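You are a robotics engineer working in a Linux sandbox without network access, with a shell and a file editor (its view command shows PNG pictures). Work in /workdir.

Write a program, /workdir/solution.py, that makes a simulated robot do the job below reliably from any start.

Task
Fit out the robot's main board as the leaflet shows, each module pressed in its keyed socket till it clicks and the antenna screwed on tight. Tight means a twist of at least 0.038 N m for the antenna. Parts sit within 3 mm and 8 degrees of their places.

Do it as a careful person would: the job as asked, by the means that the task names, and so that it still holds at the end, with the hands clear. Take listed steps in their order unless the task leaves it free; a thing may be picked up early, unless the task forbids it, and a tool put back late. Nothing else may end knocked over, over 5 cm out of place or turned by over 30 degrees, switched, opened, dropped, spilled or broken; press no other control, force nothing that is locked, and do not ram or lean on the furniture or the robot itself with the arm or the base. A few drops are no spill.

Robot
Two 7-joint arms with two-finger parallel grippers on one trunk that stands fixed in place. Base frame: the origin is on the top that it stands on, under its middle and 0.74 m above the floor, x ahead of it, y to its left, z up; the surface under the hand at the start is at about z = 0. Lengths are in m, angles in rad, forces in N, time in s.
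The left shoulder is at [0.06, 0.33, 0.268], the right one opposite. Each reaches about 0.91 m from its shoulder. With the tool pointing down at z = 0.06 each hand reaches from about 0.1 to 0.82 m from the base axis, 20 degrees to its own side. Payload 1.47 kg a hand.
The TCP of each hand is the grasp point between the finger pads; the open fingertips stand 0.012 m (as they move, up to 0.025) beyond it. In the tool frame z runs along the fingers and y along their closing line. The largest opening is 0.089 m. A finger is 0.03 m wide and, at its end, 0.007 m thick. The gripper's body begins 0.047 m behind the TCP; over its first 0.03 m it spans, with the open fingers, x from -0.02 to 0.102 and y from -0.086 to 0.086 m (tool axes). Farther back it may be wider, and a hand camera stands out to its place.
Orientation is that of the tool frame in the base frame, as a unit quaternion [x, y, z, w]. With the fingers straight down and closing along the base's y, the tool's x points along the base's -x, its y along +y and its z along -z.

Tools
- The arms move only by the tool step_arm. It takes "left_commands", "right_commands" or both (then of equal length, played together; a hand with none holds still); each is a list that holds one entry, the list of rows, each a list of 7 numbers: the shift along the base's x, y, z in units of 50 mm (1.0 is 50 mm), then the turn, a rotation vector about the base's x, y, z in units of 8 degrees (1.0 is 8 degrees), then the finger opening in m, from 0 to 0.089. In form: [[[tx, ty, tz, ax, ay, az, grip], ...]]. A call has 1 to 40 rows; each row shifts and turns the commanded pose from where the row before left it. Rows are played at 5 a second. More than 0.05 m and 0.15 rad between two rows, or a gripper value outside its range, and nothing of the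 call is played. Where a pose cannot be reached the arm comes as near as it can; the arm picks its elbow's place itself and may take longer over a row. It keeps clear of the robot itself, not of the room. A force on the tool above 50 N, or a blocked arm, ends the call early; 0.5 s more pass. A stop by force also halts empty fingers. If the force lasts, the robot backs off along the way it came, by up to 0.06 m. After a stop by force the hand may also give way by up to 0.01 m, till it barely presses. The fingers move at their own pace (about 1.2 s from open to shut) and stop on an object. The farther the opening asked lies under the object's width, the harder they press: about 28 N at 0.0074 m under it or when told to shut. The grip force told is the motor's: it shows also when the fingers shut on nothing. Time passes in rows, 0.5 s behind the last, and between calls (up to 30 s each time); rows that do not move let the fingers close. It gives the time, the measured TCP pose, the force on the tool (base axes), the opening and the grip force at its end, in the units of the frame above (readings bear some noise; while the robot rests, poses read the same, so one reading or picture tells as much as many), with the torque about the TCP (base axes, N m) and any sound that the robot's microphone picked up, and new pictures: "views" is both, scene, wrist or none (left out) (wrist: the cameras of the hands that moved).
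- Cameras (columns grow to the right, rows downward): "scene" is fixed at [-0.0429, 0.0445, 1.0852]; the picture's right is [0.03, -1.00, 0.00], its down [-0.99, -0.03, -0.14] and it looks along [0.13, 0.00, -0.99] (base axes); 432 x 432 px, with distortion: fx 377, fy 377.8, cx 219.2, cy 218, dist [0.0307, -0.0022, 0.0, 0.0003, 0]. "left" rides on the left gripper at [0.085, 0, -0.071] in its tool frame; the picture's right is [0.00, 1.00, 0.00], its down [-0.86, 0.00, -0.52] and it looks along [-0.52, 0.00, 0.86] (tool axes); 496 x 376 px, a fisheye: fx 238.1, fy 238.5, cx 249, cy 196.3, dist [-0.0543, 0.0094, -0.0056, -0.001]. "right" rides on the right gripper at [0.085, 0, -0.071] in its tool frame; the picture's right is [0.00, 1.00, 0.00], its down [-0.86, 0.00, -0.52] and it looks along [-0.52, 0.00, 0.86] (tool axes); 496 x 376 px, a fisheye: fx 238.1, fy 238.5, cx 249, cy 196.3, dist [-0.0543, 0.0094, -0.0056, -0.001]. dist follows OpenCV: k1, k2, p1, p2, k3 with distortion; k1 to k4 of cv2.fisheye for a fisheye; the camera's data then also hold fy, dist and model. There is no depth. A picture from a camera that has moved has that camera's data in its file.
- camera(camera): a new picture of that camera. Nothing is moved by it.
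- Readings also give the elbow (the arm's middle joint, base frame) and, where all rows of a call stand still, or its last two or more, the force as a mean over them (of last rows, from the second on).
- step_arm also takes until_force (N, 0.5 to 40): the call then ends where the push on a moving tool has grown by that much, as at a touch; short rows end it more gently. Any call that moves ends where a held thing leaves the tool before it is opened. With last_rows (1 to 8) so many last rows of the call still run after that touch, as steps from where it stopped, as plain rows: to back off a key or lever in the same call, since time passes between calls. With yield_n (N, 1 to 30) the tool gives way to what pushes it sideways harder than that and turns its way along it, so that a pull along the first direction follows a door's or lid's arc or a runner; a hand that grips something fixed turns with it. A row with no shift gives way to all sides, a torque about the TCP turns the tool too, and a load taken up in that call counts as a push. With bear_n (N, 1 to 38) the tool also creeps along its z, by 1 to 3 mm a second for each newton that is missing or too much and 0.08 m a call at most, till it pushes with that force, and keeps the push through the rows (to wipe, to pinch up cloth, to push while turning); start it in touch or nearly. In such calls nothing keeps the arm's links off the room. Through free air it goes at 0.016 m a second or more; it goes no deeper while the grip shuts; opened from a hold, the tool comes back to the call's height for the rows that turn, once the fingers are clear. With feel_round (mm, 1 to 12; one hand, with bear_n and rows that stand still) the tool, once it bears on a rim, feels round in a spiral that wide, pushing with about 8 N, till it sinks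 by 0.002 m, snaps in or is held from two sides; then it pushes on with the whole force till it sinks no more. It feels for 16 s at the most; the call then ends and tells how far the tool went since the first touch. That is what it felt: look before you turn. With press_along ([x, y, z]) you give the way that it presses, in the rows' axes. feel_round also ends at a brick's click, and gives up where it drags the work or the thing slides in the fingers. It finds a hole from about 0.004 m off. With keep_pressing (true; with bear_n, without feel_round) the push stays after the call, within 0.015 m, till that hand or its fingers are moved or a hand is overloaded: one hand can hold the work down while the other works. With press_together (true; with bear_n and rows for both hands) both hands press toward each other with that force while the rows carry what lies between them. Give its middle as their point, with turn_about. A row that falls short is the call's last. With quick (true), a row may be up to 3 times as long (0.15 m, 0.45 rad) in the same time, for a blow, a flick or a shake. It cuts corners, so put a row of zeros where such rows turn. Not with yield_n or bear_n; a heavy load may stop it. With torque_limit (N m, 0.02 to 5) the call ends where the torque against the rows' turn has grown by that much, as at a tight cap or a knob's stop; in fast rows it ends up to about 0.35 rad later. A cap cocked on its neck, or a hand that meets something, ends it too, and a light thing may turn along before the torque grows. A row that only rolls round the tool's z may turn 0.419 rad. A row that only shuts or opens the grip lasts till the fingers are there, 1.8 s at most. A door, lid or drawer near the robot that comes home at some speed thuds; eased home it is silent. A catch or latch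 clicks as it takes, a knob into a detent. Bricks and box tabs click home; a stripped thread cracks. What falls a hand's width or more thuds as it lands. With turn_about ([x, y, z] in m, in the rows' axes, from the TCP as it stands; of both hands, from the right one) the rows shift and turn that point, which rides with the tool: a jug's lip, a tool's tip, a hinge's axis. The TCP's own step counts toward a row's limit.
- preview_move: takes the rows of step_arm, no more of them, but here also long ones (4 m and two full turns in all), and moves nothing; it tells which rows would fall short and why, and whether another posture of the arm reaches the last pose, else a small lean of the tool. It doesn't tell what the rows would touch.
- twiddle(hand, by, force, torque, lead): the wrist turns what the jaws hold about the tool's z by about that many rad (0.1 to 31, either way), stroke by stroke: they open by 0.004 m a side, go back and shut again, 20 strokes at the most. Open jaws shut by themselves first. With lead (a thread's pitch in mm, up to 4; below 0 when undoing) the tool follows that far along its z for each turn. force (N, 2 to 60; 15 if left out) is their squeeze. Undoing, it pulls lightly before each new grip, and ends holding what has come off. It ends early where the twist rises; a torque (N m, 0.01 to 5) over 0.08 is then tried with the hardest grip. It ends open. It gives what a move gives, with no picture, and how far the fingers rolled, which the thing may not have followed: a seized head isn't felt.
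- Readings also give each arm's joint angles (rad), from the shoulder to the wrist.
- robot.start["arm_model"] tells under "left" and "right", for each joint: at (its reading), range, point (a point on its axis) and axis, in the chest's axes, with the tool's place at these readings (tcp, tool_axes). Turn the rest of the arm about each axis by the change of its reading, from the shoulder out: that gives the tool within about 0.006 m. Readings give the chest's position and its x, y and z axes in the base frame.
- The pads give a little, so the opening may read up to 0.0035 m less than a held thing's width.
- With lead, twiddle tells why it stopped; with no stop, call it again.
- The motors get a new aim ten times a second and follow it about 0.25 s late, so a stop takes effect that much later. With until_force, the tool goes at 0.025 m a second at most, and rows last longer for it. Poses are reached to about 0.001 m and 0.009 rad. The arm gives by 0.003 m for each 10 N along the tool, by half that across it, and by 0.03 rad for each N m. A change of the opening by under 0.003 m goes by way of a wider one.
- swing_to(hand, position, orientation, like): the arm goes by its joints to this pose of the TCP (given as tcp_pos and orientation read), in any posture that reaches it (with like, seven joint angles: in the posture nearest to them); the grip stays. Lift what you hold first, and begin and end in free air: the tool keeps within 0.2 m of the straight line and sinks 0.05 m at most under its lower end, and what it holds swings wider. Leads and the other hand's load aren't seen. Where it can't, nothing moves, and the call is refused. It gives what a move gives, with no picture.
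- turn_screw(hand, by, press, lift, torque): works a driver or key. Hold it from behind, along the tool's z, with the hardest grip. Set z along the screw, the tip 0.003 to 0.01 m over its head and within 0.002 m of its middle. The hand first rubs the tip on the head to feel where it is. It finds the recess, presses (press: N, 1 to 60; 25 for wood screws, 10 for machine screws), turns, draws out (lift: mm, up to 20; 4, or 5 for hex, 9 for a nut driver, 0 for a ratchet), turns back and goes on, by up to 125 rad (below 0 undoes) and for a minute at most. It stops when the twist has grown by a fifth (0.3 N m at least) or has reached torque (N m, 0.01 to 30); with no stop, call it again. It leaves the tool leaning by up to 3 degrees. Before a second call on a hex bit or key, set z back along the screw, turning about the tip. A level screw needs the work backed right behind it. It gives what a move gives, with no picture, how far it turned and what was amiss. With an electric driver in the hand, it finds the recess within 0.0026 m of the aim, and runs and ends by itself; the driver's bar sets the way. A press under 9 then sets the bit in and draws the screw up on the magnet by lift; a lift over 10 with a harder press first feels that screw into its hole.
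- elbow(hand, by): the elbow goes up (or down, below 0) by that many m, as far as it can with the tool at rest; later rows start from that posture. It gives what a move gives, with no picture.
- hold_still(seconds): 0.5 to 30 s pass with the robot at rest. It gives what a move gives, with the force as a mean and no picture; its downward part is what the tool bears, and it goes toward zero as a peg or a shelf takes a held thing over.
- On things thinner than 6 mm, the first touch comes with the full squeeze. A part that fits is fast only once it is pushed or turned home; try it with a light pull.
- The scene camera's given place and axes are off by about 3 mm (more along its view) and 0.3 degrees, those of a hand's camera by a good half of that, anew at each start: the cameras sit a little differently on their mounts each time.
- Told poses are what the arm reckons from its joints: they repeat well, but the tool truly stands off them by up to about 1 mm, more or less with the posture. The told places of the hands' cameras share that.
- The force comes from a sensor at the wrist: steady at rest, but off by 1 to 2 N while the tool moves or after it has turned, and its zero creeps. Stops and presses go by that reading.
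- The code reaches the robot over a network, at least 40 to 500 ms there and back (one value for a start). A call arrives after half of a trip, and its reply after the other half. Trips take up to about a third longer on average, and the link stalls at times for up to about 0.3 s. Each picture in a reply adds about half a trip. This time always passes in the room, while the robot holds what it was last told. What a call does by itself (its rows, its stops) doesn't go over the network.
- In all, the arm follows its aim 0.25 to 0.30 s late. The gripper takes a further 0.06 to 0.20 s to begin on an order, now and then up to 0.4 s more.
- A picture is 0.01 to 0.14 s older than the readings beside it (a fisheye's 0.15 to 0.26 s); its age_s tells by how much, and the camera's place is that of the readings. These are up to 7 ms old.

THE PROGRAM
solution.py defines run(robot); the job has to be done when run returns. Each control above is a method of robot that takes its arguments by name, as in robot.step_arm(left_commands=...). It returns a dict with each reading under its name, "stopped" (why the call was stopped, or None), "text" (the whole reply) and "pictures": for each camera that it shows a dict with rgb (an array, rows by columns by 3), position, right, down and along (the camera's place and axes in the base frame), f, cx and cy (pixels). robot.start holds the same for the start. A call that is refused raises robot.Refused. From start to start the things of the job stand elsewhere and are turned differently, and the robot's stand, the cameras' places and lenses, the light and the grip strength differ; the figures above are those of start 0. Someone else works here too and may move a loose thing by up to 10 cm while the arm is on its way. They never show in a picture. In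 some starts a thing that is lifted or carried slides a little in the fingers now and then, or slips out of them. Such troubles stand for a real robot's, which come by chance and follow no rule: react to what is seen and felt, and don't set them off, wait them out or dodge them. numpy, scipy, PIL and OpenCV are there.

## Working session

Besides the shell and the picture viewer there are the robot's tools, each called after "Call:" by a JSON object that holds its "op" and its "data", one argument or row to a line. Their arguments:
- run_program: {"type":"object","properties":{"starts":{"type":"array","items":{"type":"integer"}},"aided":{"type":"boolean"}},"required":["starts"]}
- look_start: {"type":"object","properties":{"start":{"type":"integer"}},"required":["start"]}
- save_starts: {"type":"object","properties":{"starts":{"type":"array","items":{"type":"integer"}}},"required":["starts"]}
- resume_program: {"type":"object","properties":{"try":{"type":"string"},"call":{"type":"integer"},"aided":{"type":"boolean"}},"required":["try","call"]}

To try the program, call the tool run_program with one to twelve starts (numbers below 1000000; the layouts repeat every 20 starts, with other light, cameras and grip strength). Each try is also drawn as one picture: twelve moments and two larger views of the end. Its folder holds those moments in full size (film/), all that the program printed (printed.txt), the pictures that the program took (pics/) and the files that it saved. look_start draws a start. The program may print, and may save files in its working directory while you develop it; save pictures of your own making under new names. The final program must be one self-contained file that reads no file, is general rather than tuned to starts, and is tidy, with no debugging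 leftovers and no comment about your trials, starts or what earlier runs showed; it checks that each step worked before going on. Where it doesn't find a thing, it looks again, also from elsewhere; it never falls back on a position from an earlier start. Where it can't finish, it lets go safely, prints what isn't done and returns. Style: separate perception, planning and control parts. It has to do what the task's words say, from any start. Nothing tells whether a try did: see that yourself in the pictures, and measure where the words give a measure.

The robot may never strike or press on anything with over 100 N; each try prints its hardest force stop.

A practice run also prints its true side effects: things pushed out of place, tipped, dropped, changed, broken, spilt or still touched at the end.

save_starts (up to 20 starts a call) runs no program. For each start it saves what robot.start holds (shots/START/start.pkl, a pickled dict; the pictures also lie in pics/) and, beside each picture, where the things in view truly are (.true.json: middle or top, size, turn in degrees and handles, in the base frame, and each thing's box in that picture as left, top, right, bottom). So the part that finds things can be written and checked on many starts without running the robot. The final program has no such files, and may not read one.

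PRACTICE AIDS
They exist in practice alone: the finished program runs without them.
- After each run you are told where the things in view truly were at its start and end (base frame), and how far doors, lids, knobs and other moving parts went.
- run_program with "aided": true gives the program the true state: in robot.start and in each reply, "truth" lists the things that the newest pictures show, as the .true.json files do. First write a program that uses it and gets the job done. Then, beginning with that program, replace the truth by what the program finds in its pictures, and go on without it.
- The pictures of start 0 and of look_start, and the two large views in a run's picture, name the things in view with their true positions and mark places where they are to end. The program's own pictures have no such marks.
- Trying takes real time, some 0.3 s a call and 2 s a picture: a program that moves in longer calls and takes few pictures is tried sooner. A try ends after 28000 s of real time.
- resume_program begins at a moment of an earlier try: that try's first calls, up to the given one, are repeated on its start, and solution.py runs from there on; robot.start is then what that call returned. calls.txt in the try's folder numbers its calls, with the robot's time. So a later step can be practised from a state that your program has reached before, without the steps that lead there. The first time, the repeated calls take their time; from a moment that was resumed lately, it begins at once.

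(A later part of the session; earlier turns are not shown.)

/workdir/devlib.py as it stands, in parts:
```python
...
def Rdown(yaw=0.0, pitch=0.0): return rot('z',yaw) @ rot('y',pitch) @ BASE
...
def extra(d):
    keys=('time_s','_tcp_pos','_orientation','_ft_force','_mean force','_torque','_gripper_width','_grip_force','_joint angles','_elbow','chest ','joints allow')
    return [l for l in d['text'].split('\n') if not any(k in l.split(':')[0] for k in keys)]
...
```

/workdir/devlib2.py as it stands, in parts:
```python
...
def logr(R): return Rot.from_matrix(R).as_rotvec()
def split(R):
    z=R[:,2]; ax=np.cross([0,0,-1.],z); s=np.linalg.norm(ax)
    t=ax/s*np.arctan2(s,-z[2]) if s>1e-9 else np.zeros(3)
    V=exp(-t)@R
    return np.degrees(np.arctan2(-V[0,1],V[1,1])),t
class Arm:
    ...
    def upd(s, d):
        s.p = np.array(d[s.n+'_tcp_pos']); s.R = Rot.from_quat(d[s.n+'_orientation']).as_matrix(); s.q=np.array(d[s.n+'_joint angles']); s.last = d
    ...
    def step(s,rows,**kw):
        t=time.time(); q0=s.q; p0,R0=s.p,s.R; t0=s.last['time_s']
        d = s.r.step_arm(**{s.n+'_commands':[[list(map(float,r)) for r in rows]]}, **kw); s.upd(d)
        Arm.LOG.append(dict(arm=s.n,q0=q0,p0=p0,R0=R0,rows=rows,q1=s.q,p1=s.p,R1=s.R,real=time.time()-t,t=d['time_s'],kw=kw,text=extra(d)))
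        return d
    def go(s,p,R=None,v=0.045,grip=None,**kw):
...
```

View /workdir/v/m.png

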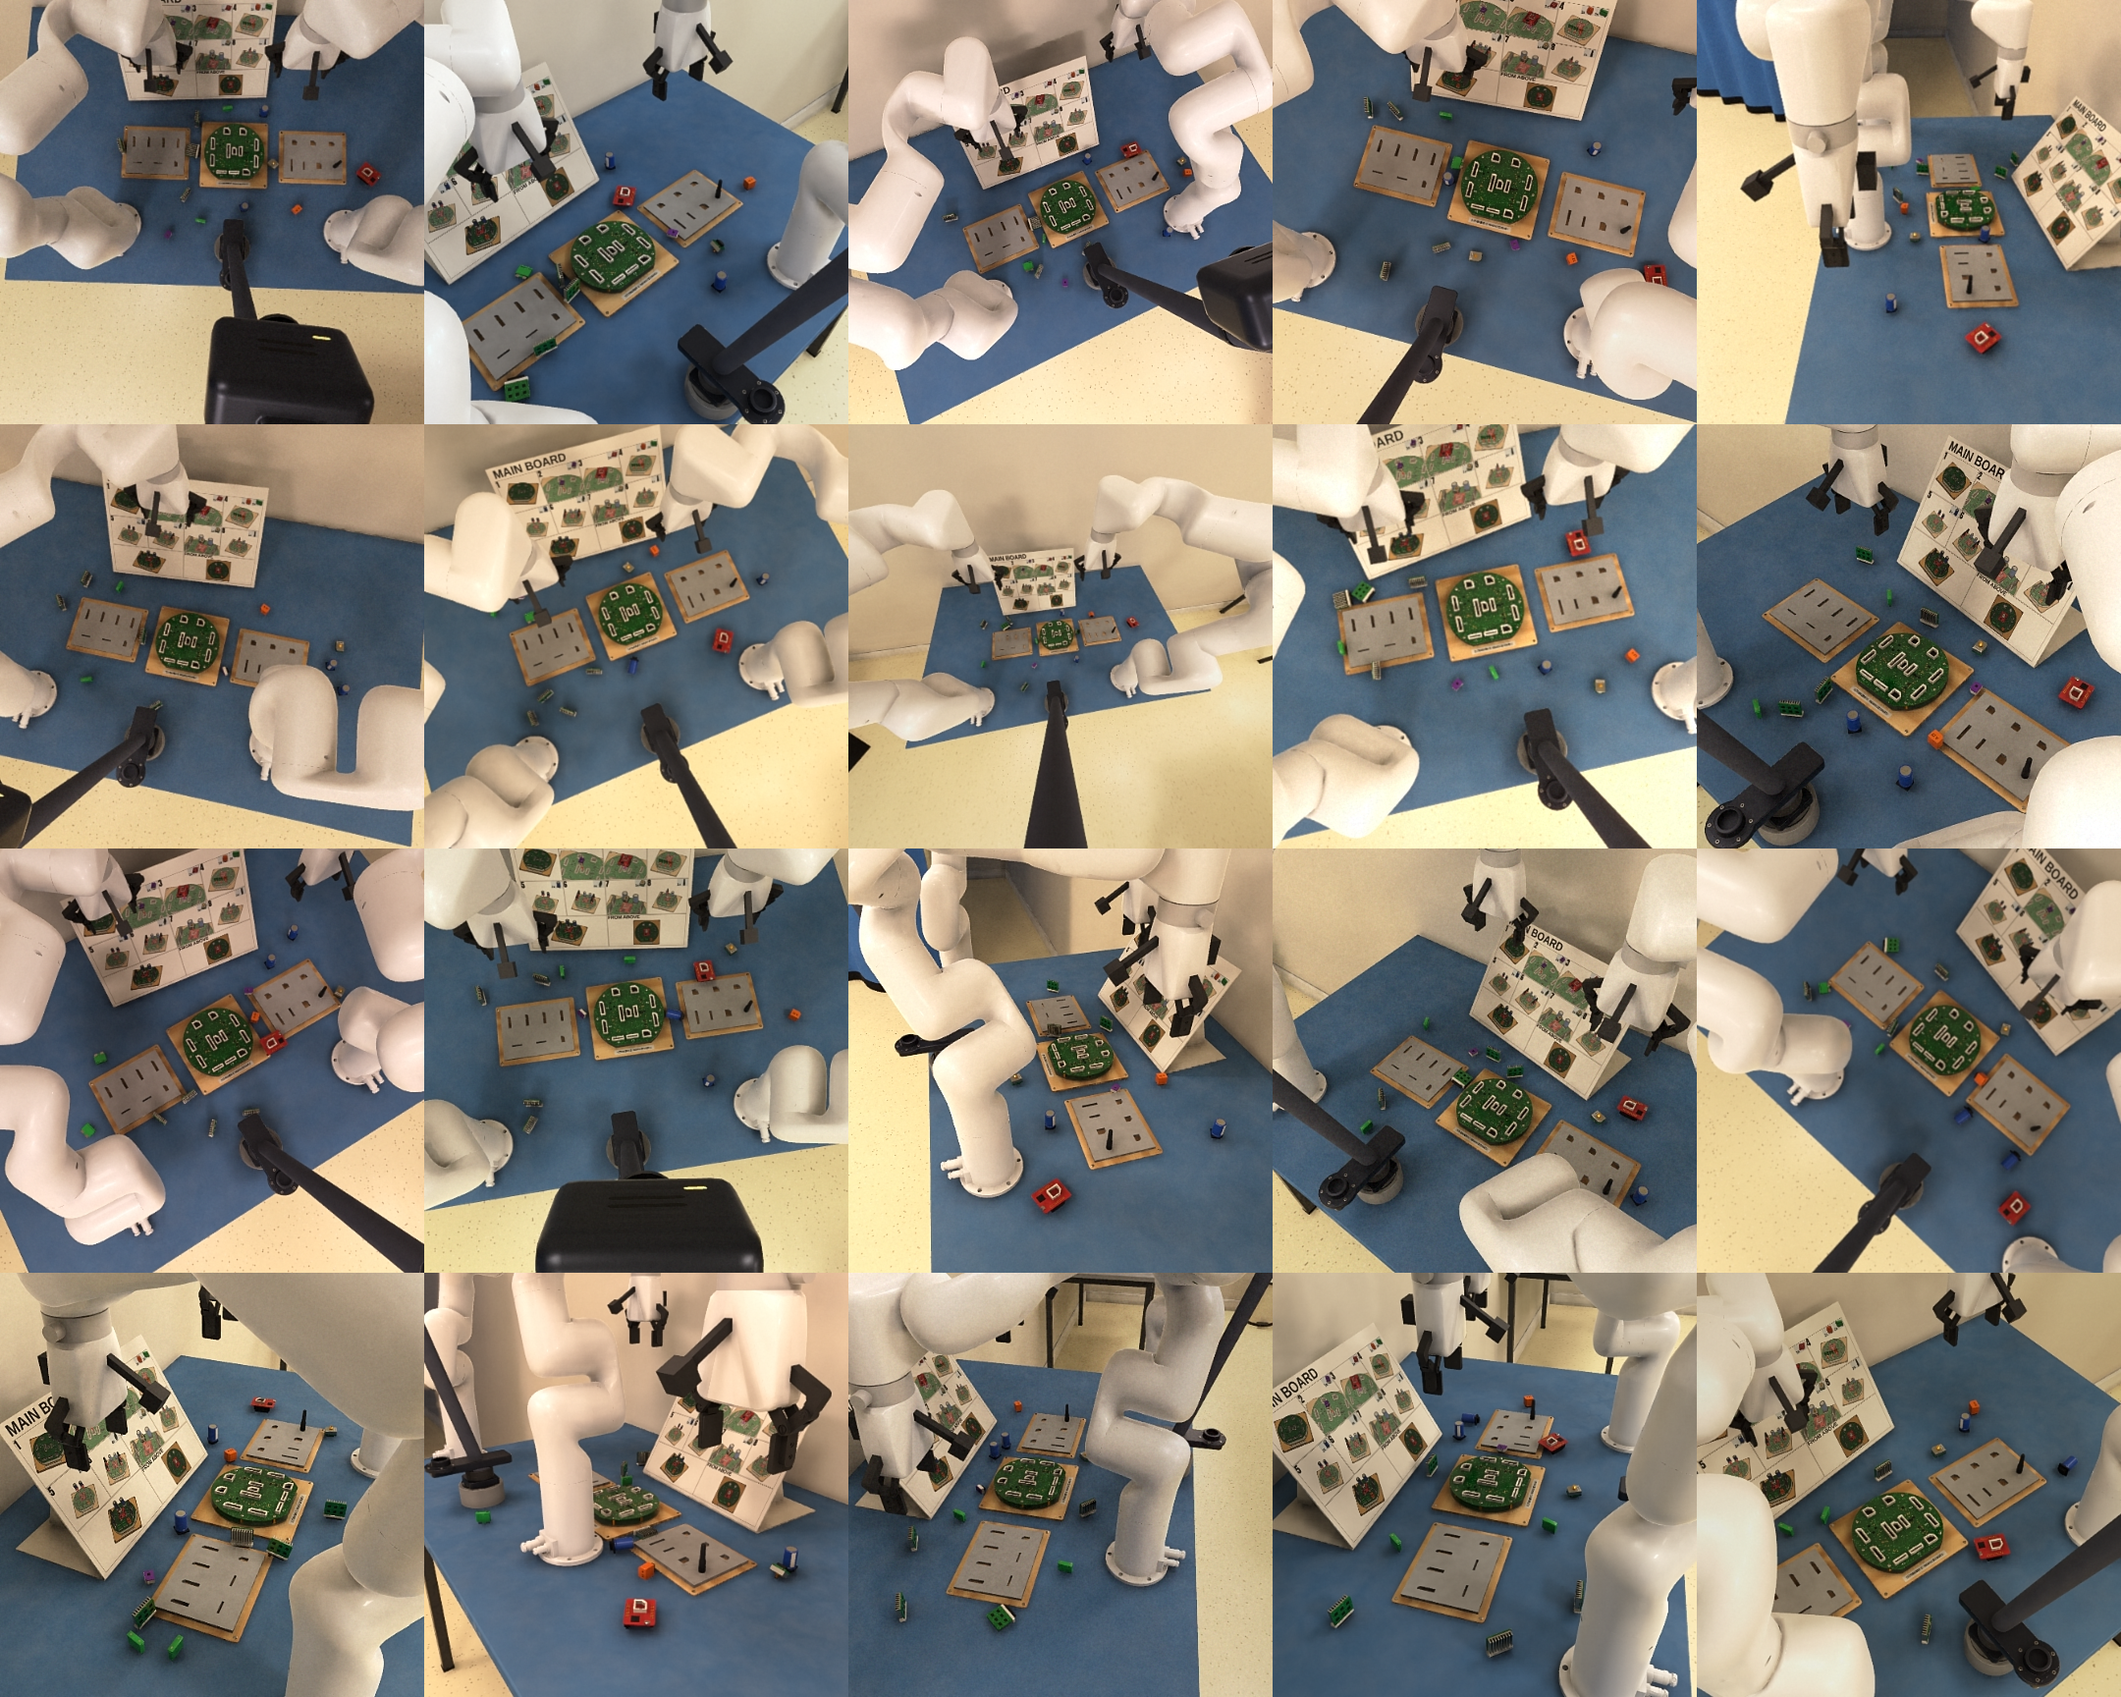

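View /workdir/start0/pics/000_right.png

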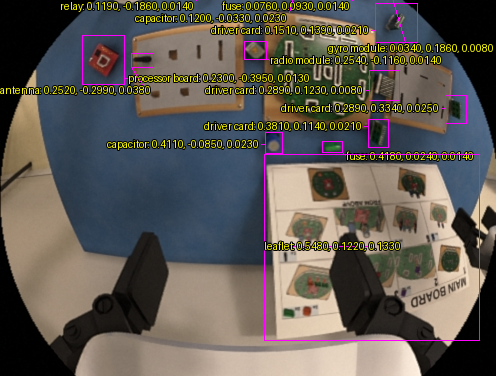

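```bash
cd /workdir; cat > t_ik.py <<'E'
import pickle,numpy as np
np.set_printoptions(precision=3,suppress=True,linewidth=200)
m=pickle.load(open('runs/008_start9/moves.pkl','rb'))
print(type(m),len(m))
LOG,model=(m if isinstance(m,(tuple,list)) and len(m)==2 else (m['log'],m['model']))
from devlib2 import split
for e in LOG:
    if np.linalg.norm(e['p1']-e['p0'])>0.03 or np.abs(e['q1']-e['q0']).max()>0.2:
        print(e['arm'][0],len(e['rows']),e['p1'],'%.0f'%split(e['R1'])[0],np.degrees(split(e['R1'])[1]).round(),e['q1'],'%.1f %.1f'%(e['t'],e['real']))
E
python3 t_ik.py | head -70; cat runs/008_start9/calls.txt | head -5
```

```text
<class 'tuple'> 2
l 12 [0.299 0.551 0.301] 90 [0. 0. 0.] [-0.026 -0.634 -0.543  2.304 -0.316  1.41  -1.997] 3.1 1.6
r 7 [0.35  0.05  0.111] -0 [-0. 15.  0.] [ 1.098  0.314 -0.281  1.986  0.314  1.059 -2.503] 5.2 2.2
r 2 [0.35  0.05  0.075] -0 [0. 0. 0.] [ 1.211  0.269 -0.297  2.199  0.129  0.688 -2.316] 6.2 1.5
r 14 [0.329 0.03  0.11 ] -90 [15.  0.  0.] [ 1.302  0.017 -0.41   2.461  0.363  0.49  -0.983] 9.8 2.7
r 2 [0.331 0.031 0.075] -90 [0. 0. 0.] [ 1.396  0.209 -0.471  2.3    0.159  0.661 -0.768] 10.8 1.6
r 14 [0.309 0.05  0.11 ] 180 [ -0. -15.  -0.] [ 1.681  0.075 -0.62   2.384 -0.337  0.595  1.339] 14.3 2.8
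r 2 [0.31  0.049 0.074] -180 [-0.  0.  0.] [ 1.592  0.239 -0.606  2.285  0.222  0.674  0.822] 15.4 1.4
r 14 [0.33  0.069 0.11 ] 90 [-15.  -0.  -0.] [ 1.796  0.508 -0.86   1.906  0.25   1.129  2.393] 19.1 2.6
r 2 [0.33  0.07  0.076] 90 [-0.  0.  0.] [ 1.763  0.387 -0.808  2.162  0.414  0.75   2.25 ] 20.2 1.4
r 12 [ 0.392 -0.079  0.129] -175 [ 0. -0.  0.] [ 1.494 -0.051 -0.845  2.389 -0.052  0.784  0.602] 23.3 1.5
r 3 [ 0.393 -0.079  0.035] -175 [-0.  0.  0.] [ 1.466  0.29  -0.787  2.424  0.398  0.552  0.272] 24.5 1.7
r 3 [ 0.393 -0.08   0.13 ] -175 [-0.  0.  0.] [ 1.58  -0.052 -0.932  2.381 -0.058  0.798  0.597] 27.4 1.9
r 22 [0.333 0.051 0.13 ] -0 [-0.  0.  0.] [ 1.592  0.161 -0.66   2.187  0.133  0.836 -2.288] 32.5 4.0
r 2 [0.335 0.05  0.08 ] 0 [ 0. -0.  0.] [ 1.593  0.279 -0.656  2.227  0.258  0.709 -2.388] 33.5 1.3
r 2 [0.334 0.049 0.13 ] 0 [0. 0. 0.] [ 1.573  0.15  -0.641  2.196  0.12   0.829 -2.288] 46.5 1.7
r 22 [ 0.504 -0.227  0.13 ] -175 [-0.  0.  0.] [ 1.34   0.202 -1.136  2.234  0.246  0.84  -0.037] 51.6 3.6
r 3 [ 0.504 -0.229  0.035] -175 [0. 0. 0.] [ 1.084  0.445 -0.846  2.272  0.572  0.642 -0.272] 53.0 2.6
r 3 [ 0.504 -0.228  0.131] -175 [0. 0. 0.] [ 1.332  0.197 -1.129  2.234  0.241  0.838 -0.04 ] 56.2 2.4
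r 22 [0.334 0.05  0.13 ] 0 [0. 0. 0.] [ 1.609  0.155 -0.679  2.194  0.136  0.827 -2.299] 61.3 6.3
r 2 [0.335 0.049 0.081] -0 [0. 0. 0.] [ 1.555  0.267 -0.62   2.232  0.243  0.705 -2.374] 62.3 1.7
r 2 [0.333 0.049 0.13 ] 0 [0. 0. 0.] [ 1.548  0.145 -0.614  2.197  0.115  0.826 -2.288] 70.1 1.7
r 22 [ 0.48  -0.025  0.13 ] -175 [0. 0. 0.] [ 1.578  0.515 -1.066  1.96   0.546  0.993  0.169] 75.2 2.8
r 3 [ 0.479 -0.026  0.035] -175 [ 0. -0.  0.] [ 1.457  0.681 -0.89   2.007  0.745  0.812  0.037] 76.4 1.9
r 3 [ 0.479 -0.027  0.13 ] -175 [-0. -0. -0.] [ 1.604  0.515 -1.089  1.976  0.546  0.981  0.157] 79.1 2.1
r 4 [0.335 0.049 0.129] 180 [0. 0. 0.] [ 2.135  0.37  -1.25   2.173  0.457  0.901  0.611] 80.6 1.4
r 1 [0.335 0.05  0.099] 180 [0. 0. 0.] [ 2.059  0.443 -1.164  2.19   0.559  0.85   0.543] 81.5 1.2
r 1 [0.335 0.048 0.127] -179 [-0.  0.  0.] [ 2.089  0.33  -1.194  2.183  0.401  0.876  0.634] 104.4 1.6
r 14 [ 0.299 -0.551  0.3  ] -90 [-0. -0. -0.] [ 1.946  0.569 -2.793  2.318  0.188  1.365 -2.505] 108.3 2.4
l 17 [0.462 0.204 0.131] -135 [-0. -0. -0.] [-0.105 -0.024  0.405  2.368  0.017  0.794  1.073] 112.5 3.2
l 3 [0.46  0.207 0.038] -135 [0. 0. 0.] [-0.08   0.208  0.367  2.433 -0.148  0.524  1.19 ] 113.8 2.1
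l 3 [0.461 0.206 0.13 ] -135 [ 0. -0.  0.] [-0.098 -0.026  0.398  2.375  0.014  0.791  1.073] 116.5 2.7
l 6 [0.271 0.086 0.13 ] -90 [-0.  0.  0.] [ 0.115 -0.476  0.754  2.684  0.433  0.862  2.089] 119.1 2.5
l 2 [0.269 0.086 0.083] -90 [ 0. -0.  0.] [ 0.066 -0.332  0.853  2.744  0.405  0.658  2.135] 120.9 1.6
l 2 [0.269 0.086 0.13 ] -90 [-0.  0. -0.] [ 0.113 -0.483  0.761  2.69   0.44   0.862  2.087] 136.9 1.6
l 5 [0.467 0.097 0.131] -82 [ 0. -0.  0.] [-0.209  0.171  0.747  2.185 -0.164  0.84   2.354] 139.5 1.4
l 2 [0.467 0.099 0.046] -82 [-0.  0.  0.] [-0.117  0.37   0.628  2.236 -0.363  0.635  2.489] 141.2 1.8
l 2 [0.466 0.097 0.129] -82 [-0.  0.  0.] [-0.187  0.166  0.721  2.192 -0.145  0.833  2.334] 144.7 2.6
l 35 [0.354 0.116 0.129] 0 [0. 0. 0.] [ 0.    -0.248  0.632  2.56   0.204  0.794 -2.665] 152.4 6.4
l 1 [0.355 0.114 0.091] -0 [ 0. -0.  0.] [-0.019 -0.131  0.661  2.597  0.131  0.653 -2.611] 153.3 1.2
l 2 [0.355 0.114 0.131] -0 [-0. -0. -0.] [ 0.031 -0.243  0.602  2.555  0.19   0.794 -2.66 ] 166.5 1.5
l 12 [0.301 0.55  0.299] 90 [-0. -0. -0.] [-0.707 -0.52  -0.03   2.318 -0.01   1.346 -2.297] 170.4 2.0
r 12 [ 0.302 -0.248  0.129] 180 [-0.  0.  0.] [ 2.321  1.316 -2.061  2.803  1.026  1.485 -0.518] 173.5 1.6
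r 2 [ 0.302 -0.249  0.066] 180 [0. 0. 0.] [ 2.311  1.26  -1.813  2.868  1.253  1.34  -0.557] 174.5 1.7
r 2 [ 0.302 -0.249  0.131] 180 [-0. -0. -0.] [ 2.328  1.309 -2.072  2.806  1.019  1.475 -0.518] 177.2 1.8
r 12 [0.333 0.051 0.159] -90 [0. 0. 0.] [ 2.281  1.009 -1.672  2.073  1.031  1.389 -1.34 ] 180.4 2.4
1 3.1 s step_arm
2 5.2 s step_arm
3 6.2 s step_arm
4 9.8 s step_arm
5 10.8 s step_arm
```

```bash
cd /workdir; cat > t_ik.py <<'E'
import pickle,numpy as np
from scipy.spatial.transform import Rotation as Rot
np.set_printoptions(precision=2,suppress=True,linewidth=200)
LOG,model=pickle.load(open('runs/008_start9/moves.pkl','rb'))
def expm(v): return Rot.from_rotvec(v).as_matrix()
class K:
    def __init__(s,m):
        s.at=np.array(m['at']); s.pt=np.array(m['point'])+[0,0,0.268]; s.ax=np.array(m['axis']); s.ax/=np.linalg.norm(s.ax,axis=1)[:,None]
        s.tcp=np.array(m['tcp'])+[0,0,0.268]; s.R=np.array(m['tool_axes']).T; s.rng=np.array(m['range'])
    def fk(s,q):
        R=np.eye(3); t=np.zeros(3); P=[];A=[]
        for i in range(7):
            P.append(R@s.pt[i]+t); A.append(R@s.ax[i])
            Ri=expm(s.ax[i]*(q[i]-s.at[i])); t=t+R@(s.pt[i]-Ri@s.pt[i]); R=R@Ri
        p=R@s.tcp+t; P=np.array(P);A=np.array(A)
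        return p,R@s.R,np.vstack([np.cross(A,p-P).T,A.T]),P
Ks={a:K(model[a]) for a in ('left','right')}
for e in LOG:
    if np.linalg.norm(e['p1']-e['p0'])>0.03 or np.abs(e['q1']-e['q0']).max()>0.2:
        k=Ks[e['arm']]; q=e['q0'].copy(); p,R,_,_=k.fk(q); err0=np.linalg.norm(p-e['p0'])
        for r in e['rows']:
            for sub in range(2):
                p=p+np.array(r[:3])*0.025; R=expm(np.array(r[3:6])*np.radians(4))@R
                for it in range(3):
                    pp,RR,J,P=k.fk(q); q=q+np.linalg.pinv(J)@np.r_[p-pp,Rot.from_matrix(R@RR.T).as_rotvec()]
        pp,RR,J,P=k.fk(e['q1']); n=np.linalg.svd(J)[2][-1]; n*=np.sign(n[0])
        print(e['arm'][0],len(e['rows']),e['q1'],'d',e['q1']-q,'n',n,'elbow',P[3],'%.4f'%err0)
E
python3 t_ik.py | head -70
```

```text
l 12 [-0.03 -0.63 -0.54  2.3  -0.32  1.41 -2.  ] d [ 0.01 -0.   -0.01 -0.01 -0.01  0.01  0.  ] n [ 0.68 -0.24 -0.46 -0.03 -0.35  0.14  0.36] elbow [-0.08  0.35  0.53] 0.0001
r 7 [ 1.1   0.31 -0.28  1.99  0.31  1.06 -2.5 ] d [-0.04 -0.    0.04 -0.   -0.02 -0.    0.01] n [ 0.64  0.06 -0.7  -0.01  0.24  0.06 -0.17] elbow [ 0.14 -0.21  0.53] 0.0004
r 2 [ 1.21  0.27 -0.3   2.2   0.13  0.69 -2.32] d [-0.01 -0.    0.01  0.    0.   -0.    0.  ] n [ 0.65  0.05 -0.66 -0.01  0.29  0.02 -0.21] elbow [ 0.12 -0.22  0.54] 0.0008
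r 14 [ 1.3   0.02 -0.41  2.46  0.36  0.49 -0.98] d [-0.01 -0.    0.01  0.   -0.01  0.    0.01] n [ 0.71  0.01 -0.71 -0.    0.03  0.   -0.02] elbow [ 0.09 -0.28  0.56] 0.0004
r 2 [ 1.4   0.21 -0.47  2.3   0.16  0.66 -0.77] d [ 0.05  0.01 -0.06 -0.01  0.03  0.   -0.03] n [ 0.67  0.07 -0.67 -0.01  0.25  0.02 -0.18] elbow [ 0.1  -0.23  0.54] 0.0007
r 14 [ 1.68  0.07 -0.62  2.38 -0.34  0.59  1.34] d [-0.08 -0.01  0.09 -0.   -0.02  0.01  0.02] n [ 0.7   0.04 -0.7   0.01  0.11 -0.02 -0.08] elbow [ 0.08 -0.26  0.56] 0.0002
r 2 [ 1.59  0.24 -0.61  2.29  0.22  0.67  0.82] d [ 0.07  0.01 -0.07 -0.    0.04  0.   -0.03] n [ 0.65  0.11 -0.65 -0.01  0.3   0.04 -0.22] elbow [ 0.09 -0.22  0.54] 0.0008
r 14 [ 1.8   0.51 -0.86  1.91  0.25  1.13  2.39] d [-0.01 -0.    0.02 -0.01 -0.01  0.    0.01] n [ 0.5   0.29 -0.62 -0.02  0.43  0.09 -0.31] elbow [ 0.06 -0.15  0.51] 0.0003
r 2 [ 1.76  0.39 -0.81  2.16  0.41  0.75  2.25] d [-0.01 -0.    0.   -0.   -0.01  0.    0.  ] n [ 0.55  0.23 -0.59 -0.03  0.43  0.12 -0.3 ] elbow [ 0.07 -0.18  0.53] 0.0009
r 12 [ 1.49 -0.05 -0.84  2.39 -0.05  0.78  0.6 ] d [-0.04 -0.    0.04  0.01  0.   -0.01  0.  ] n [ 0.7  -0.04 -0.7  -0.   -0.08  0.    0.06] elbow [ 0.1  -0.31  0.56] 0.0007
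r 3 [ 1.47  0.29 -0.79  2.42  0.4   0.55  0.27] d [ 0.05  0.01 -0.05 -0.01  0.03  0.02 -0.02] n [ 0.59  0.18 -0.57 -0.03  0.43  0.09 -0.31] elbow [ 0.11 -0.22  0.54] 0.0003
r 3 [ 1.58 -0.05 -0.93  2.38 -0.06  0.8   0.6 ] d [-0.04  0.    0.04 -0.    0.01  0.   -0.01] n [ 0.7  -0.05 -0.7  -0.   -0.08  0.    0.06] elbow [ 0.1  -0.31  0.56] 0.0004
r 22 [ 1.59  0.16 -0.66  2.19  0.13  0.84 -2.29] d [-0.02  0.    0.02 -0.01 -0.    0.01  0.01] n [ 0.67  0.09 -0.7  -0.    0.19  0.02 -0.14] elbow [ 0.09 -0.24  0.55] 0.0004
r 2 [ 1.59  0.28 -0.66  2.23  0.26  0.71 -2.39] d [ 0.03  0.01 -0.04 -0.    0.01  0.01 -0.01] n [ 0.63  0.14 -0.64 -0.02  0.33  0.05 -0.24] elbow [ 0.09 -0.21  0.54] 0.0006
r 2 [ 1.57  0.15 -0.64  2.2   0.12  0.83 -2.29] d [-0.03 -0.01  0.03  0.01 -0.01 -0.    0.01] n [ 0.68  0.08 -0.7  -0.    0.17  0.01 -0.13] elbow [ 0.09 -0.24  0.55] 0.0004
r 22 [ 1.34  0.2  -1.14  2.23  0.25  0.84 -0.04] d [ 0.04  0.02 -0.04 -0.    0.02  0.01 -0.01] n [ 0.57  0.26 -0.62 -0.02  0.37  0.07 -0.28] elbow [ 0.12 -0.26  0.55] 0.0006
r 3 [ 1.08  0.45 -0.85  2.27  0.57  0.64 -0.27] d [-0.02 -0.01  0.02  0.   -0.01 -0.01  0.01] n [ 0.51  0.26 -0.52 -0.05  0.5   0.18 -0.34] elbow [ 0.17 -0.21  0.52] 0.0003
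r 3 [ 1.33  0.2  -1.13  2.23  0.24  0.84 -0.04] d [ 0.01  0.01 -0.02 -0.    0.01  0.   -0.01] n [ 0.58  0.25 -0.62 -0.02  0.37  0.06 -0.27] elbow [ 0.12 -0.26  0.55] 0.0008
r 22 [ 1.61  0.15 -0.68  2.19  0.14  0.83 -2.3 ] d [ 0.01 -0.   -0.01  0.    0.01 -0.   -0.01] n [ 0.67  0.09 -0.7  -0.    0.19  0.02 -0.14] elbow [ 0.09 -0.24  0.55] 0.0002
r 2 [ 1.55  0.27 -0.62  2.23  0.24  0.7  -2.37] d [-0.02 -0.01  0.02  0.   -0.01 -0.    0.  ] n [ 0.64  0.12 -0.65 -0.01  0.32  0.05 -0.23] elbow [ 0.09 -0.21  0.54] 0.0006
r 2 [ 1.55  0.14 -0.61  2.2   0.12  0.83 -2.29] d [-0.03 -0.01  0.03  0.   -0.01 -0.   -0.  ] n [ 0.68  0.07 -0.7  -0.    0.17  0.01 -0.12] elbow [ 0.09 -0.25  0.55] 0.0008
r 22 [ 1.58  0.52 -1.07  1.96  0.55  0.99  0.17] d [ 0.01  0.02 -0.01 -0.01  0.02  0.01 -0.01] n [ 0.4   0.38 -0.55 -0.05  0.5   0.21 -0.33] elbow [ 0.1  -0.16  0.51] 0.0008
r 3 [ 1.46  0.68 -0.89  2.01  0.74  0.81  0.04] d [ 0.    0.   -0.   -0.    0.01  0.   -0.01] n [ 0.41  0.34 -0.51 -0.06  0.52  0.27 -0.32] elbow [ 0.12 -0.13  0.47] 0.0005
r 3 [ 1.6   0.52 -1.09  1.98  0.55  0.98  0.16] d [ 0.01 -0.   -0.01  0.01 -0.   -0.01 -0.  ] n [ 0.39  0.39 -0.53 -0.05  0.51  0.21 -0.34] elbow [ 0.1  -0.16  0.51] 0.0010
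r 4 [ 2.13  0.37 -1.25  2.17  0.46  0.9   0.61] d [-0.01 -0.    0.01 -0.   -0.   -0.    0.  ] n [ 0.36  0.43 -0.46 -0.04  0.54  0.19 -0.39] elbow [ 0.04 -0.2   0.54] 0.0005
r 1 [ 2.06  0.44 -1.16  2.19  0.56  0.85  0.54] d [ 0.    0.01 -0.01 -0.    0.02  0.01 -0.02] n [ 0.38  0.41 -0.46 -0.05  0.53  0.22 -0.37] elbow [ 0.03 -0.18  0.52] 0.0008
r 1 [ 2.09  0.33 -1.19  2.18  0.4   0.88  0.63] d [-0.01 -0.01  0.01  0.01 -0.01 -0.01 -0.01] n [ 0.43  0.38 -0.51 -0.04  0.5   0.15 -0.36] elbow [ 0.05 -0.21  0.54] 0.0012
r 14 [ 1.95  0.57 -2.79  2.32  0.19  1.36 -2.5 ] d [-1.53 -0.24  1.1   0.03  0.71 -0.16 -0.72] n [ 0.7  -0.13 -0.53  0.02 -0.32 -0.07  0.32] elbow [ 0.03 -0.22  0.54] 0.0006
l 17 [-0.1  -0.02  0.41  2.37  0.02  0.79  1.07] d [ 0.02  0.   -0.02 -0.    0.    0.   -0.  ] n [ 0.71  0.01 -0.71  0.   -0.03 -0.    0.02] elbow [0.1  0.31 0.56] 0.0002
l 3 [-0.08  0.21  0.37  2.43 -0.15  0.52  1.19] d [ 0.01 -0.   -0.01  0.    0.    0.   -0.  ] n [ 0.67 -0.06 -0.65  0.01  0.29 -0.02 -0.21] elbow [0.17 0.32 0.54] 0.0005
l 3 [-0.1  -0.03  0.4   2.38  0.01  0.79  1.07] d [ 0.01  0.   -0.01  0.   -0.   -0.   -0.  ] n [ 0.71  0.01 -0.71  0.   -0.03 -0.    0.02] elbow [0.1  0.31 0.56] 0.0010
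l 6 [ 0.12 -0.48  0.75  2.68  0.43  0.86  2.09] d [-0.03 -0.01  0.03 -0.    0.02  0.01 -0.02] n [ 0.57  0.23 -0.56  0.03 -0.42 -0.14  0.33] elbow [-0.04  0.31  0.55] 0.0003
l 2 [ 0.07 -0.33  0.85  2.74  0.41  0.66  2.13] d [ 0.   -0.01  0.    0.01 -0.   -0.    0.  ] n [ 0.56  0.19 -0.61  0.03 -0.42 -0.1   0.31] elbow [-0.01  0.29  0.56] 0.0009
l 2 [ 0.11 -0.48  0.76  2.69  0.44  0.86  2.09] d [ 0.01 -0.   -0.01  0.01  0.   -0.01 -0.01] n [ 0.56  0.24 -0.56  0.03 -0.42 -0.15  0.33] elbow [-0.05  0.31  0.55] 0.0004
l 5 [-0.21  0.17  0.75  2.19 -0.16  0.84  2.35] d [ 0.02 -0.   -0.02 -0.01 -0.    0.01  0.01] n [ 0.67 -0.11 -0.69  0.01  0.21 -0.02 -0.16] elbow [0.15 0.31 0.55] 0.0007
l 2 [-0.12  0.37  0.63  2.24 -0.36  0.64  2.49] d [ 0.01 -0.   -0.02  0.    0.01 -0.01 -0.01] n [ 0.59 -0.16 -0.59  0.03  0.43 -0.09 -0.3 ] elbow [0.21 0.32 0.53] 0.0003
l 2 [-0.19  0.17  0.72  2.19 -0.14  0.83  2.33] d [ 0.02 -0.   -0.02  0.    0.01  0.   -0.01] n [ 0.67 -0.1  -0.69  0.01  0.2  -0.02 -0.15] elbow [0.15 0.31 0.55] 0.0007
l 35 [ 0.   -0.25  0.63  2.56  0.2   0.79 -2.67] d [-0.02 -0.01  0.02  0.    0.01  0.   -0.  ] n [ 0.66  0.11 -0.66  0.01 -0.27 -0.04  0.21] elbow [0.03 0.3  0.56] 0.0008
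l 1 [-0.02 -0.13  0.66  2.6   0.13  0.65 -2.61] d [ 0.01  0.   -0.01 -0.   -0.01  0.    0.  ] n [ 0.68  0.07 -0.69  0.   -0.18 -0.01  0.14] elbow [0.06 0.3  0.56] 0.0005
l 2 [ 0.03 -0.24  0.6   2.56  0.19  0.79 -2.66] d [ 0.01 -0.   -0.01 -0.   -0.   -0.   -0.  ] n [ 0.66  0.11 -0.66  0.01 -0.26 -0.04  0.2 ] elbow [0.03 0.3  0.56] 0.0005
l 12 [-0.71 -0.52 -0.03  2.32 -0.01  1.35 -2.3 ] d [-0.    0.01  0.   -0.    0.01  0.   -0.  ] n [ 0.72 -0.01 -0.57 -0.   -0.29  0.    0.29] elbow [-0.02  0.27  0.55] 0.0006
r 12 [ 2.32  1.32 -2.06  2.8   1.03  1.49 -0.52] d [ 0.05 -0.09 -0.01  0.01 -0.04 -0.09  0.05] n [ 0.35 -0.6  -0.15  0.06 -0.31 -0.56  0.29] elbow [-0.1  -0.1   0.37] 0.0005
r 2 [ 2.31  1.26 -1.81  2.87  1.25  1.34 -0.56] d [-0.   -0.01 -0.   -0.   -0.01 -0.    0.  ] n [ 0.19 -0.66 -0.13  0.04 -0.29 -0.62  0.18] elbow [-0.09 -0.09  0.37] 0.0006
r 2 [ 2.33  1.31 -2.07  2.81  1.02  1.48 -0.52] d [ 0.  0. -0.  0. -0. -0.  0.] n [ 0.36 -0.59 -0.16  0.06 -0.31 -0.55  0.3 ] elbow [-0.1  -0.1   0.37] 0.0005
r 12 [ 2.28  1.01 -1.67  2.07  1.03  1.39 -1.34] d [ 0.    0.    0.    0.    0.01 -0.    0.  ] n [ 0.09 -0.63  0.25  0.06 -0.46 -0.51  0.25] elbow [-0.06 -0.11  0.43] 0.0006
```

```bash
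cd /workdir
cat > solution.py <<'E'
import sys; sys.path.insert(0,'/workdir')
from devlib2 import *
np.set_printoptions(precision=3,suppress=True,linewidth=200)
def run(robot):
    T0=time.time(); print('wall',T0)
    L=Arm(robot,'left'); a=Arm(robot,'right'); log=[]
    L.go([L.p[0],L.p[1],0.33]); a.go([a.p[0],a.p[1],0.33])
    L.go([0.24,0.71,0.33],Rdown(160))
    rest=[[0]*6+[0.089]]
    for tgt,yaw in (([0.30,-0.05,0.15],-60),([0.25,0.0,0.12],-60),([0.25,0.0,0.09],-60),([0.33,-0.15,0.12],-120)):
        a.go(tgt,Rdown(yaw)); e=lambda: (np.round((a.p-tgt)*1000,1),np.round(np.degrees(logr(a.R@Rdown(yaw).T)),2))
        print('arrive',e())
        a.step(rest*2); print(' rest',e())
        a.step(rest*2); print(' rest',e())
        a.go(tgt,Rdown(yaw)); print(' corr',e())
        a.step(rest*2); print(' rest',e())
        a.go(tgt,Rdown(yaw)); print(' corr',e())
    a.go([0.3,0.0,0.2],Rdown(-120)); a.go([0.3,-0.3,0.2],Rdown(-120)); a.go([0.35,0.05,0.2],Rdown(-120))
    print('q',a.q,a.last['right_elbow'],a.last['time_s'])
    t=time.time(); d=robot.elbow(hand='right',by=0.2); a.upd(d); print('elbow',a.q,d['right_elbow'],d['time_s'],a.p,time.time()-t,extra(d))
    az=np.radians(a.az(a.p))
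    like=a.q.copy(); like[0]=az; like[2]=0; like[4]=0
    t=time.time(); d=robot.swing_to(hand='right',position=list(a.p),orientation=list(Rot.from_matrix(a.R).as_quat()),like=list(like)); a.upd(d); print('swing',like,a.q,d['right_elbow'],d['time_s'],a.p,time.time()-t,extra(d))
    # pictures of the pole
    for p,yaw,pitch in (([0.22,-0.02,0.25],180,0),([0.2,0.1,0.15],-150,20),([0.2,-0.08,0.10],170,30),([0.05,0.17,0.15],-90,20),([0.2,0.02,0.3],180,40)):
        a.go(p,Rdown(yaw,pitch)); d=a.step(rest*2,views='wrist'); log.append(('pole',a.p,a.R,a.q,d['pictures']['right']))
    a.go([0.25,0.0,0.3],Rdown(-90))
    for tgt in ([0.16,0,0.03],[0.13,0,0.03],[0.11,0,0.03],[0.09,0,0.03],[0.06,0,0.03],[0,0,0.03],[0,0,0.3],[0,0.1,0.03],[0.06,0.2,0.03],[0.15,0.3,0.03],[0.06,0.33,0.1]):
        dp=np.array(tgt)-a.p
        t=time.time(); d=robot.preview_move(right_commands=[[[dp[0]/0.05,dp[1]/0.05,0,0,0,0,0.089],[0,0,dp[2]/0.05,0,0,0,0.089]]]); print(tgt,list(d.keys()),d['text'][:400],time.time()-t)
    pickle.dump(log,open('log.pkl','wb'))
    print('wall end',time.time())
E
```

```text
(no output)
```

Call:
{"op": "run_program", "data": {
  "starts": [0,9,3],
  "aided": true
}}

```text
start 0: the program ran to its end; ended at 77 s after 54 calls; force stops 0; side effects: none; picture: runs/012_start0/film.png
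truly, at the start (base frame, m): gyro module middle [0.034, 0.186, 0.008], turned -126.0 degrees; processor board middle [0.23, -0.395, 0.013], turned -40.0 degrees; fuse middle [0.076, 0.093, 0.014], turned 81.0 degrees; fuse middle [0.418, 0.024, 0.014], turned -80.0 degrees; relay middle [0.119, -0.186, 0.014], turned -47.0 degrees; capacitor middle [0.411, -0.085, 0.023], turned -95.0 degrees; capacitor middle [0.12, -0.033, 0.023], turned -165.0 degrees; driver card middle [0.151, 0.139, 0.021], turned -119.0 degrees; driver card middle [0.289, 0.334, 0.025], turned 107.0 degrees; driver card middle [0.289, 0.123, 0.008], turned -90.0 degrees; driver card middle [0.381, 0.114, 0.021], turned 87.0 degrees; radio module middle [0.254, -0.116, 0.014], turned -44.0 degrees; antenna middle [0.252, -0.299, 0.038], turned -90.0 degrees; leaflet middle [0.548, 0.122, 0.133], turned -87.0 degrees
truly, at the end (base frame, m): gyro module middle [0.034, 0.186, 0.008], turned -126.0 degrees; processor board middle [0.23, -0.395, 0.013], turned -40.0 degrees; fuse middle [0.076, 0.093, 0.014], turned 81.0 degrees; fuse middle [0.418, 0.024, 0.014], turned -80.0 degrees; relay middle [0.119, -0.186, 0.014], turned -47.0 degrees; capacitor middle [0.411, -0.085, 0.023], turned -95.0 degrees; capacitor middle [0.12, -0.033, 0.023], turned -165.0 degrees; driver card middle [0.151, 0.139, 0.021], turned -119.0 degrees; driver card middle [0.289, 0.334, 0.025], turned 107.0 degrees; driver card middle [0.289, 0.123, 0.008], turned -90.0 degrees; driver card middle [0.381, 0.114, 0.021], turned 87.0 degrees; radio module middle [0.254, -0.116, 0.014], turned -44.0 degrees; antenna middle [0.252, -0.299, 0.038], turned -90.0 degrees; leaflet middle [0.548, 0.122, 0.133], turned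 -87.0 degrees
es'] right hand would fall short: row 2 (row 2: the arm would meet the robot's body; short by 0.025 m and 0.0 rad; no clear posture reaches the last pose from here; it does with the tool turned by [0.0, 0.524, 0.0] rad about the base axes) 0.5505404472351074
[0.09, 0, 0.03] ['stopped', 'text', 'right hand would fall short', 'truth', 'pictures'] right hand would fall short: row 2 (row 2: the arm would meet the robot's body; short by 0.069 m and 0.0 rad; no clear posture reaches the last pose from here) 1.043806552886963
[0.06, 0, 0.03] ['stopped', 'text', 'right hand would fall short', 'truth', 'pictures'] right hand would fall short: row 2 (row 2: the arm would meet the robot's body; short by 0.178 m and 0.0 rad; no clear posture reaches the last pose from here) 0.5238044261932373
[0, 0, 0.03] ['stopped', 'text', 'right hand would fall short', 'truth', 'pictures'] right hand would fall short: row 1, 2 (row 1: the arm would meet the robot's body; short by 0.036 m and 0.0 rad; no clear posture reaches the last pose from here) 0.5919697284698486
[0, 0, 0.3] ['stopped', 'text', 'right hand would fall short', 'truth', 'pictures'] right hand would fall short: row 1, 2 (row 1: the arm would meet the robot's body; short by 0.036 m and 0.0 rad; no clear posture reaches the last pose from here) 0.46910643577575684
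[0, 0.1, 0.03] ['stopped', 'text', 'right hand would fall short', 'truth', 'pictures'] right hand would fall short: row 1, 2 (row 1: the arm would meet the other arm; short by 0.027 m and 0.0 rad; another posture of the arm reaches the last pose) 0.535456657409668
[0.06, 0.2, 0.03] ['stopped', 'text', 'right hand would fall short', 'truth', 'pictures'] right hand would fall short: row 1, 2 (row 1: the arm would meet the other arm; short by 0.096 m and 0.0 rad; no clear posture reaches the last pose from here; it does with the tool turned by [0.367, 0.367, 0.0] rad about the base axes) 0.653141975402832
[0.15, 0.3, 0.03] ['stopped', 'text', 'right hand would fall short', 'truth', 'pictures'] right hand would fall short: row 1, 2 (row 1: the arm would meet the other arm; short by 0.1 m and 0.0 rad; no clear posture reaches the last pose from here) 0.6845252513885498
[0.06, 0.33, 0.1] ['stopped', 'text', 'right hand would fall short', 'truth', 'pictures'] right hand would fall short: row 1, 2 (row 1: the arm would meet the other arm; short by 0.175 m and 0.0 rad; no clear posture reaches the last pose from here) 0.6313672065734863
wall end 1798003681.2345212

start 9: the program ran to its end; ended at 67 s after 54 calls; force stops 0; side effects: none; picture: runs/012_start9/film.png
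truly, at the start (base frame, m): gyro module middle [0.393, -0.079, 0.008], turned 95.0 degrees; processor board middle [0.504, -0.228, 0.013], turned 95.0 degrees; fuse middle [0.091, 0.189, 0.014], turned -119.0 degrees; fuse middle [0.461, 0.206, 0.014], turned -135.0 degrees; relay middle [0.253, -0.098, 0.018], turned -95.0 degrees; capacitor middle [0.164, -0.107, 0.023], turned -83.0 degrees; capacitor middle [0.183, 0.034, 0.023], turned -39.0 degrees; driver card middle [0.523, 0.341, 0.021], turned 15.0 degrees; driver card middle [0.467, 0.098, 0.021], turned -172.0 degrees; driver card middle [0.195, 0.126, 0.021], turned 102.0 degrees; driver card middle [0.129, 0.139, 0.021], turned 35.0 degrees; radio module middle [0.479, -0.026, 0.013], turned -85.0 degrees; antenna middle [0.302, -0.249, 0.038], turned -90.0 degrees; leaflet middle [0.636, 0.063, 0.133], turned -98.0 degrees
truly, at the end (base frame, m): gyro module middle [0.393, -0.079, 0.008], turned 95.0 degrees; processor board middle [0.504, -0.228, 0.013], turned 95.0 degrees; fuse middle [0.091, 0.189, 0.014], turned -119.0 degrees; fuse middle [0.461, 0.206, 0.014], turned -135.0 degrees; relay middle [0.253, -0.098, 0.018], turned -95.0 degrees; capacitor middle [0.164, -0.107, 0.023], turned -83.0 degrees; capacitor middle [0.183, 0.034, 0.023], turned -39.0 degrees; driver card middle [0.523, 0.341, 0.021], turned 15.0 degrees; driver card middle [0.467, 0.098, 0.021], turned -172.0 degrees; driver card middle [0.195, 0.126, 0.021], turned 102.0 degrees; driver card middle [0.129, 0.139, 0.021], turned 35.0 degrees; radio module middle [0.479, -0.026, 0.013], turned -85.0 degrees; antenna middle [0.302, -0.249, 0.038], turned -90.0 degrees; leaflet middle [0.636, 0.063, 0.133], turned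 -98.0 degrees
 right hand would fall short: row 2 (row 2: the arm would meet the robot's body; short by 0.024 m and 0.0 rad; no clear posture reaches the last pose from here; it does with the tool turned by [0.0, 0.524, 0.0] rad about the base axes) 0.43755555152893066
[0.09, 0, 0.03] ['stopped', 'text', 'right hand would fall short', 'truth', 'pictures'] right hand would fall short: row 2 (row 2: the arm would meet the robot's body; short by 0.068 m and 0.0 rad; no clear posture reaches the last pose from here) 0.4819023609161377
[0.06, 0, 0.03] ['stopped', 'text', 'right hand would fall short', 'truth', 'pictures'] right hand would fall short: row 2 (row 2: the arm would meet the robot's body; short by 0.182 m and 0.0 rad; no clear posture reaches the last pose from here) 0.4666740894317627
[0, 0, 0.03] ['stopped', 'text', 'right hand would fall short', 'truth', 'pictures'] right hand would fall short: row 1, 2 (row 1: the arm would meet the robot's body; short by 0.037 m and 0.0 rad; no clear posture reaches the last pose from here) 0.5028390884399414
[0, 0, 0.3] ['stopped', 'text', 'right hand would fall short', 'truth', 'pictures'] right hand would fall short: row 1, 2 (row 1: the arm would meet the robot's body; short by 0.037 m and 0.0 rad; no clear posture reaches the last pose from here) 0.45754480361938477
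[0, 0.1, 0.03] ['stopped', 'text', 'right hand would fall short', 'truth', 'pictures'] right hand would fall short: row 1, 2 (row 1: the arm would meet the other arm; short by 0.025 m and 0.0 rad; another posture of the arm reaches the last pose) 0.4899129867553711
[0.06, 0.2, 0.03] ['stopped', 'text', 'right hand would fall short', 'truth', 'pictures'] right hand would fall short: row 1, 2 (row 1: the arm would meet the other arm; short by 0.096 m and 0.0 rad; no clear posture reaches the last pose from here; it does with the tool turned by [0.367, 0.367, 0.0] rad about the base axes) 0.5232532024383545
[0.15, 0.3, 0.03] ['stopped', 'text', 'right hand would fall short', 'truth', 'pictures'] right hand would fall short: row 1, 2 (row 1: the arm would meet the other arm; short by 0.1 m and 0.0 rad; no clear posture reaches the last pose from here) 0.5703213214874268
[0.06, 0.33, 0.1] ['stopped', 'text', 'right hand would fall short', 'truth', 'pictures'] right hand would fall short: row 1, 2 (row 1: the arm would meet the other arm; short by 0.177 m and 0.0 rad; no clear posture reaches the last pose from here) 0.5502934455871582
wall end 1798003675.8490798

start 3: the program ran to its end; ended at 73 s after 54 calls; force stops 0; side effects: none; picture: runs/012_start3/film.png
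truly, at the start (base frame, m): gyro module middle [0.209, -0.117, 0.008], turned 124.0 degrees; processor board middle [0.214, -0.438, 0.013], turned 106.0 degrees; fuse middle [0.366, 0.06, 0.007], turned 179.0 degrees; fuse middle [0.47, 0.118, 0.014], turned 94.0 degrees; relay middle [0.21, -0.248, 0.014], turned 33.0 degrees; capacitor middle [0.319, 0.069, 0.023], turned 135.0 degrees; capacitor middle [0.476, -0.245, 0.023], turned 142.0 degrees; driver card middle [0.079, 0.149, 0.021], turned -86.0 degrees; driver card middle [0.441, 0.301, 0.021], turned 111.0 degrees; driver card middle [0.45, 0.237, 0.021], turned 146.0 degrees; driver card middle [0.161, 0.042, 0.021], turned -147.0 degrees; radio module middle [0.161, -0.037, 0.013], turned -175.0 degrees; antenna middle [0.302, -0.349, 0.038], turned -90.0 degrees; leaflet middle [0.627, 0.016, 0.133], turned -86.0 degrees
truly, at the end (base frame, m): gyro module middle [0.209, -0.117, 0.008], turned 124.0 degrees; processor board middle [0.214, -0.438, 0.013], turned 106.0 degrees; fuse middle [0.366, 0.06, 0.007], turned 179.0 degrees; fuse middle [0.47, 0.118, 0.014], turned 94.0 degrees; relay middle [0.21, -0.248, 0.014], turned 33.0 degrees; capacitor middle [0.319, 0.069, 0.023], turned 135.0 degrees; capacitor middle [0.476, -0.245, 0.023], turned 142.0 degrees; driver card middle [0.079, 0.149, 0.021], turned -86.0 degrees; driver card middle [0.441, 0.301, 0.021], turned 111.0 degrees; driver card middle [0.45, 0.237, 0.021], turned 146.0 degrees; driver card middle [0.161, 0.042, 0.021], turned -147.0 degrees; radio module middle [0.161, -0.037, 0.013], turned -175.0 degrees; antenna middle [0.302, -0.349, 0.038], turned -90.0 degrees; leaflet middle [0.627, 0.016, 0.133], turned -86.0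 degrees
ight hand would fall short: row 2 (row 2: the arm would meet the robot's body; short by 0.025 m and 0.0 rad; no clear posture reaches the last pose from here; it does with the tool turned by [0.0, 0.524, 0.0] rad about the base axes) 0.4213840961456299
[0.09, 0, 0.03] ['stopped', 'text', 'right hand would fall short', 'truth', 'pictures'] right hand would fall short: row 2 (row 2: the arm would meet the robot's body; short by 0.069 m and 0.0 rad; no clear posture reaches the last pose from here) 0.4971802234649658
[0.06, 0, 0.03] ['stopped', 'text', 'right hand would fall short', 'truth', 'pictures'] right hand would fall short: row 2 (row 2: the arm would meet the robot's body; short by 0.182 m and 0.0 rad; no clear posture reaches the last pose from here) 0.5191378593444824
[0, 0, 0.03] ['stopped', 'text', 'right hand would fall short', 'truth', 'pictures'] right hand would fall short: row 1, 2 (row 1: the arm would meet the robot's body; short by 0.037 m and 0.0 rad; no clear posture reaches the last pose from here) 0.48487281799316406
[0, 0, 0.3] ['stopped', 'text', 'right hand would fall short', 'truth', 'pictures'] right hand would fall short: row 1, 2 (row 1: the arm would meet the robot's body; short by 0.037 m and 0.0 rad; no clear posture reaches the last pose from here) 0.37447142601013184
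[0, 0.1, 0.03] ['stopped', 'text', 'right hand would fall short', 'truth', 'pictures'] right hand would fall short: row 2 (row 2: the arm would meet the robot's body; short by 0.09 m and 0.0 rad; another posture of the arm reaches the last pose) 0.43651628494262695
[0.06, 0.2, 0.03] ['stopped', 'text', 'right hand would fall short', 'truth', 'pictures'] right hand would fall short: row 1, 2 (row 1: the arm would meet the other arm; short by 0.111 m and 0.0 rad; no clear posture reaches the last pose from here; it does with the tool turned by [0.367, 0.367, 0.0] rad about the base axes) 0.5125782489776611
[0.15, 0.3, 0.03] ['stopped', 'text', 'right hand would fall short', 'truth', 'pictures'] right hand would fall short: row 1, 2 (row 1: the arm would meet the other arm; short by 0.113 m and 0.0 rad; no clear posture reaches the last pose from here) 0.5892202854156494
[0.06, 0.33, 0.1] ['stopped', 'text', 'right hand would fall short', 'truth', 'pictures'] right hand would fall short: row 1, 2 (row 1: the arm would meet the other arm; short by 0.181 m and 0.0 rad; no clear posture reaches the last pose from here) 0.5447957515716553
wall end 1798003679.3796446
```

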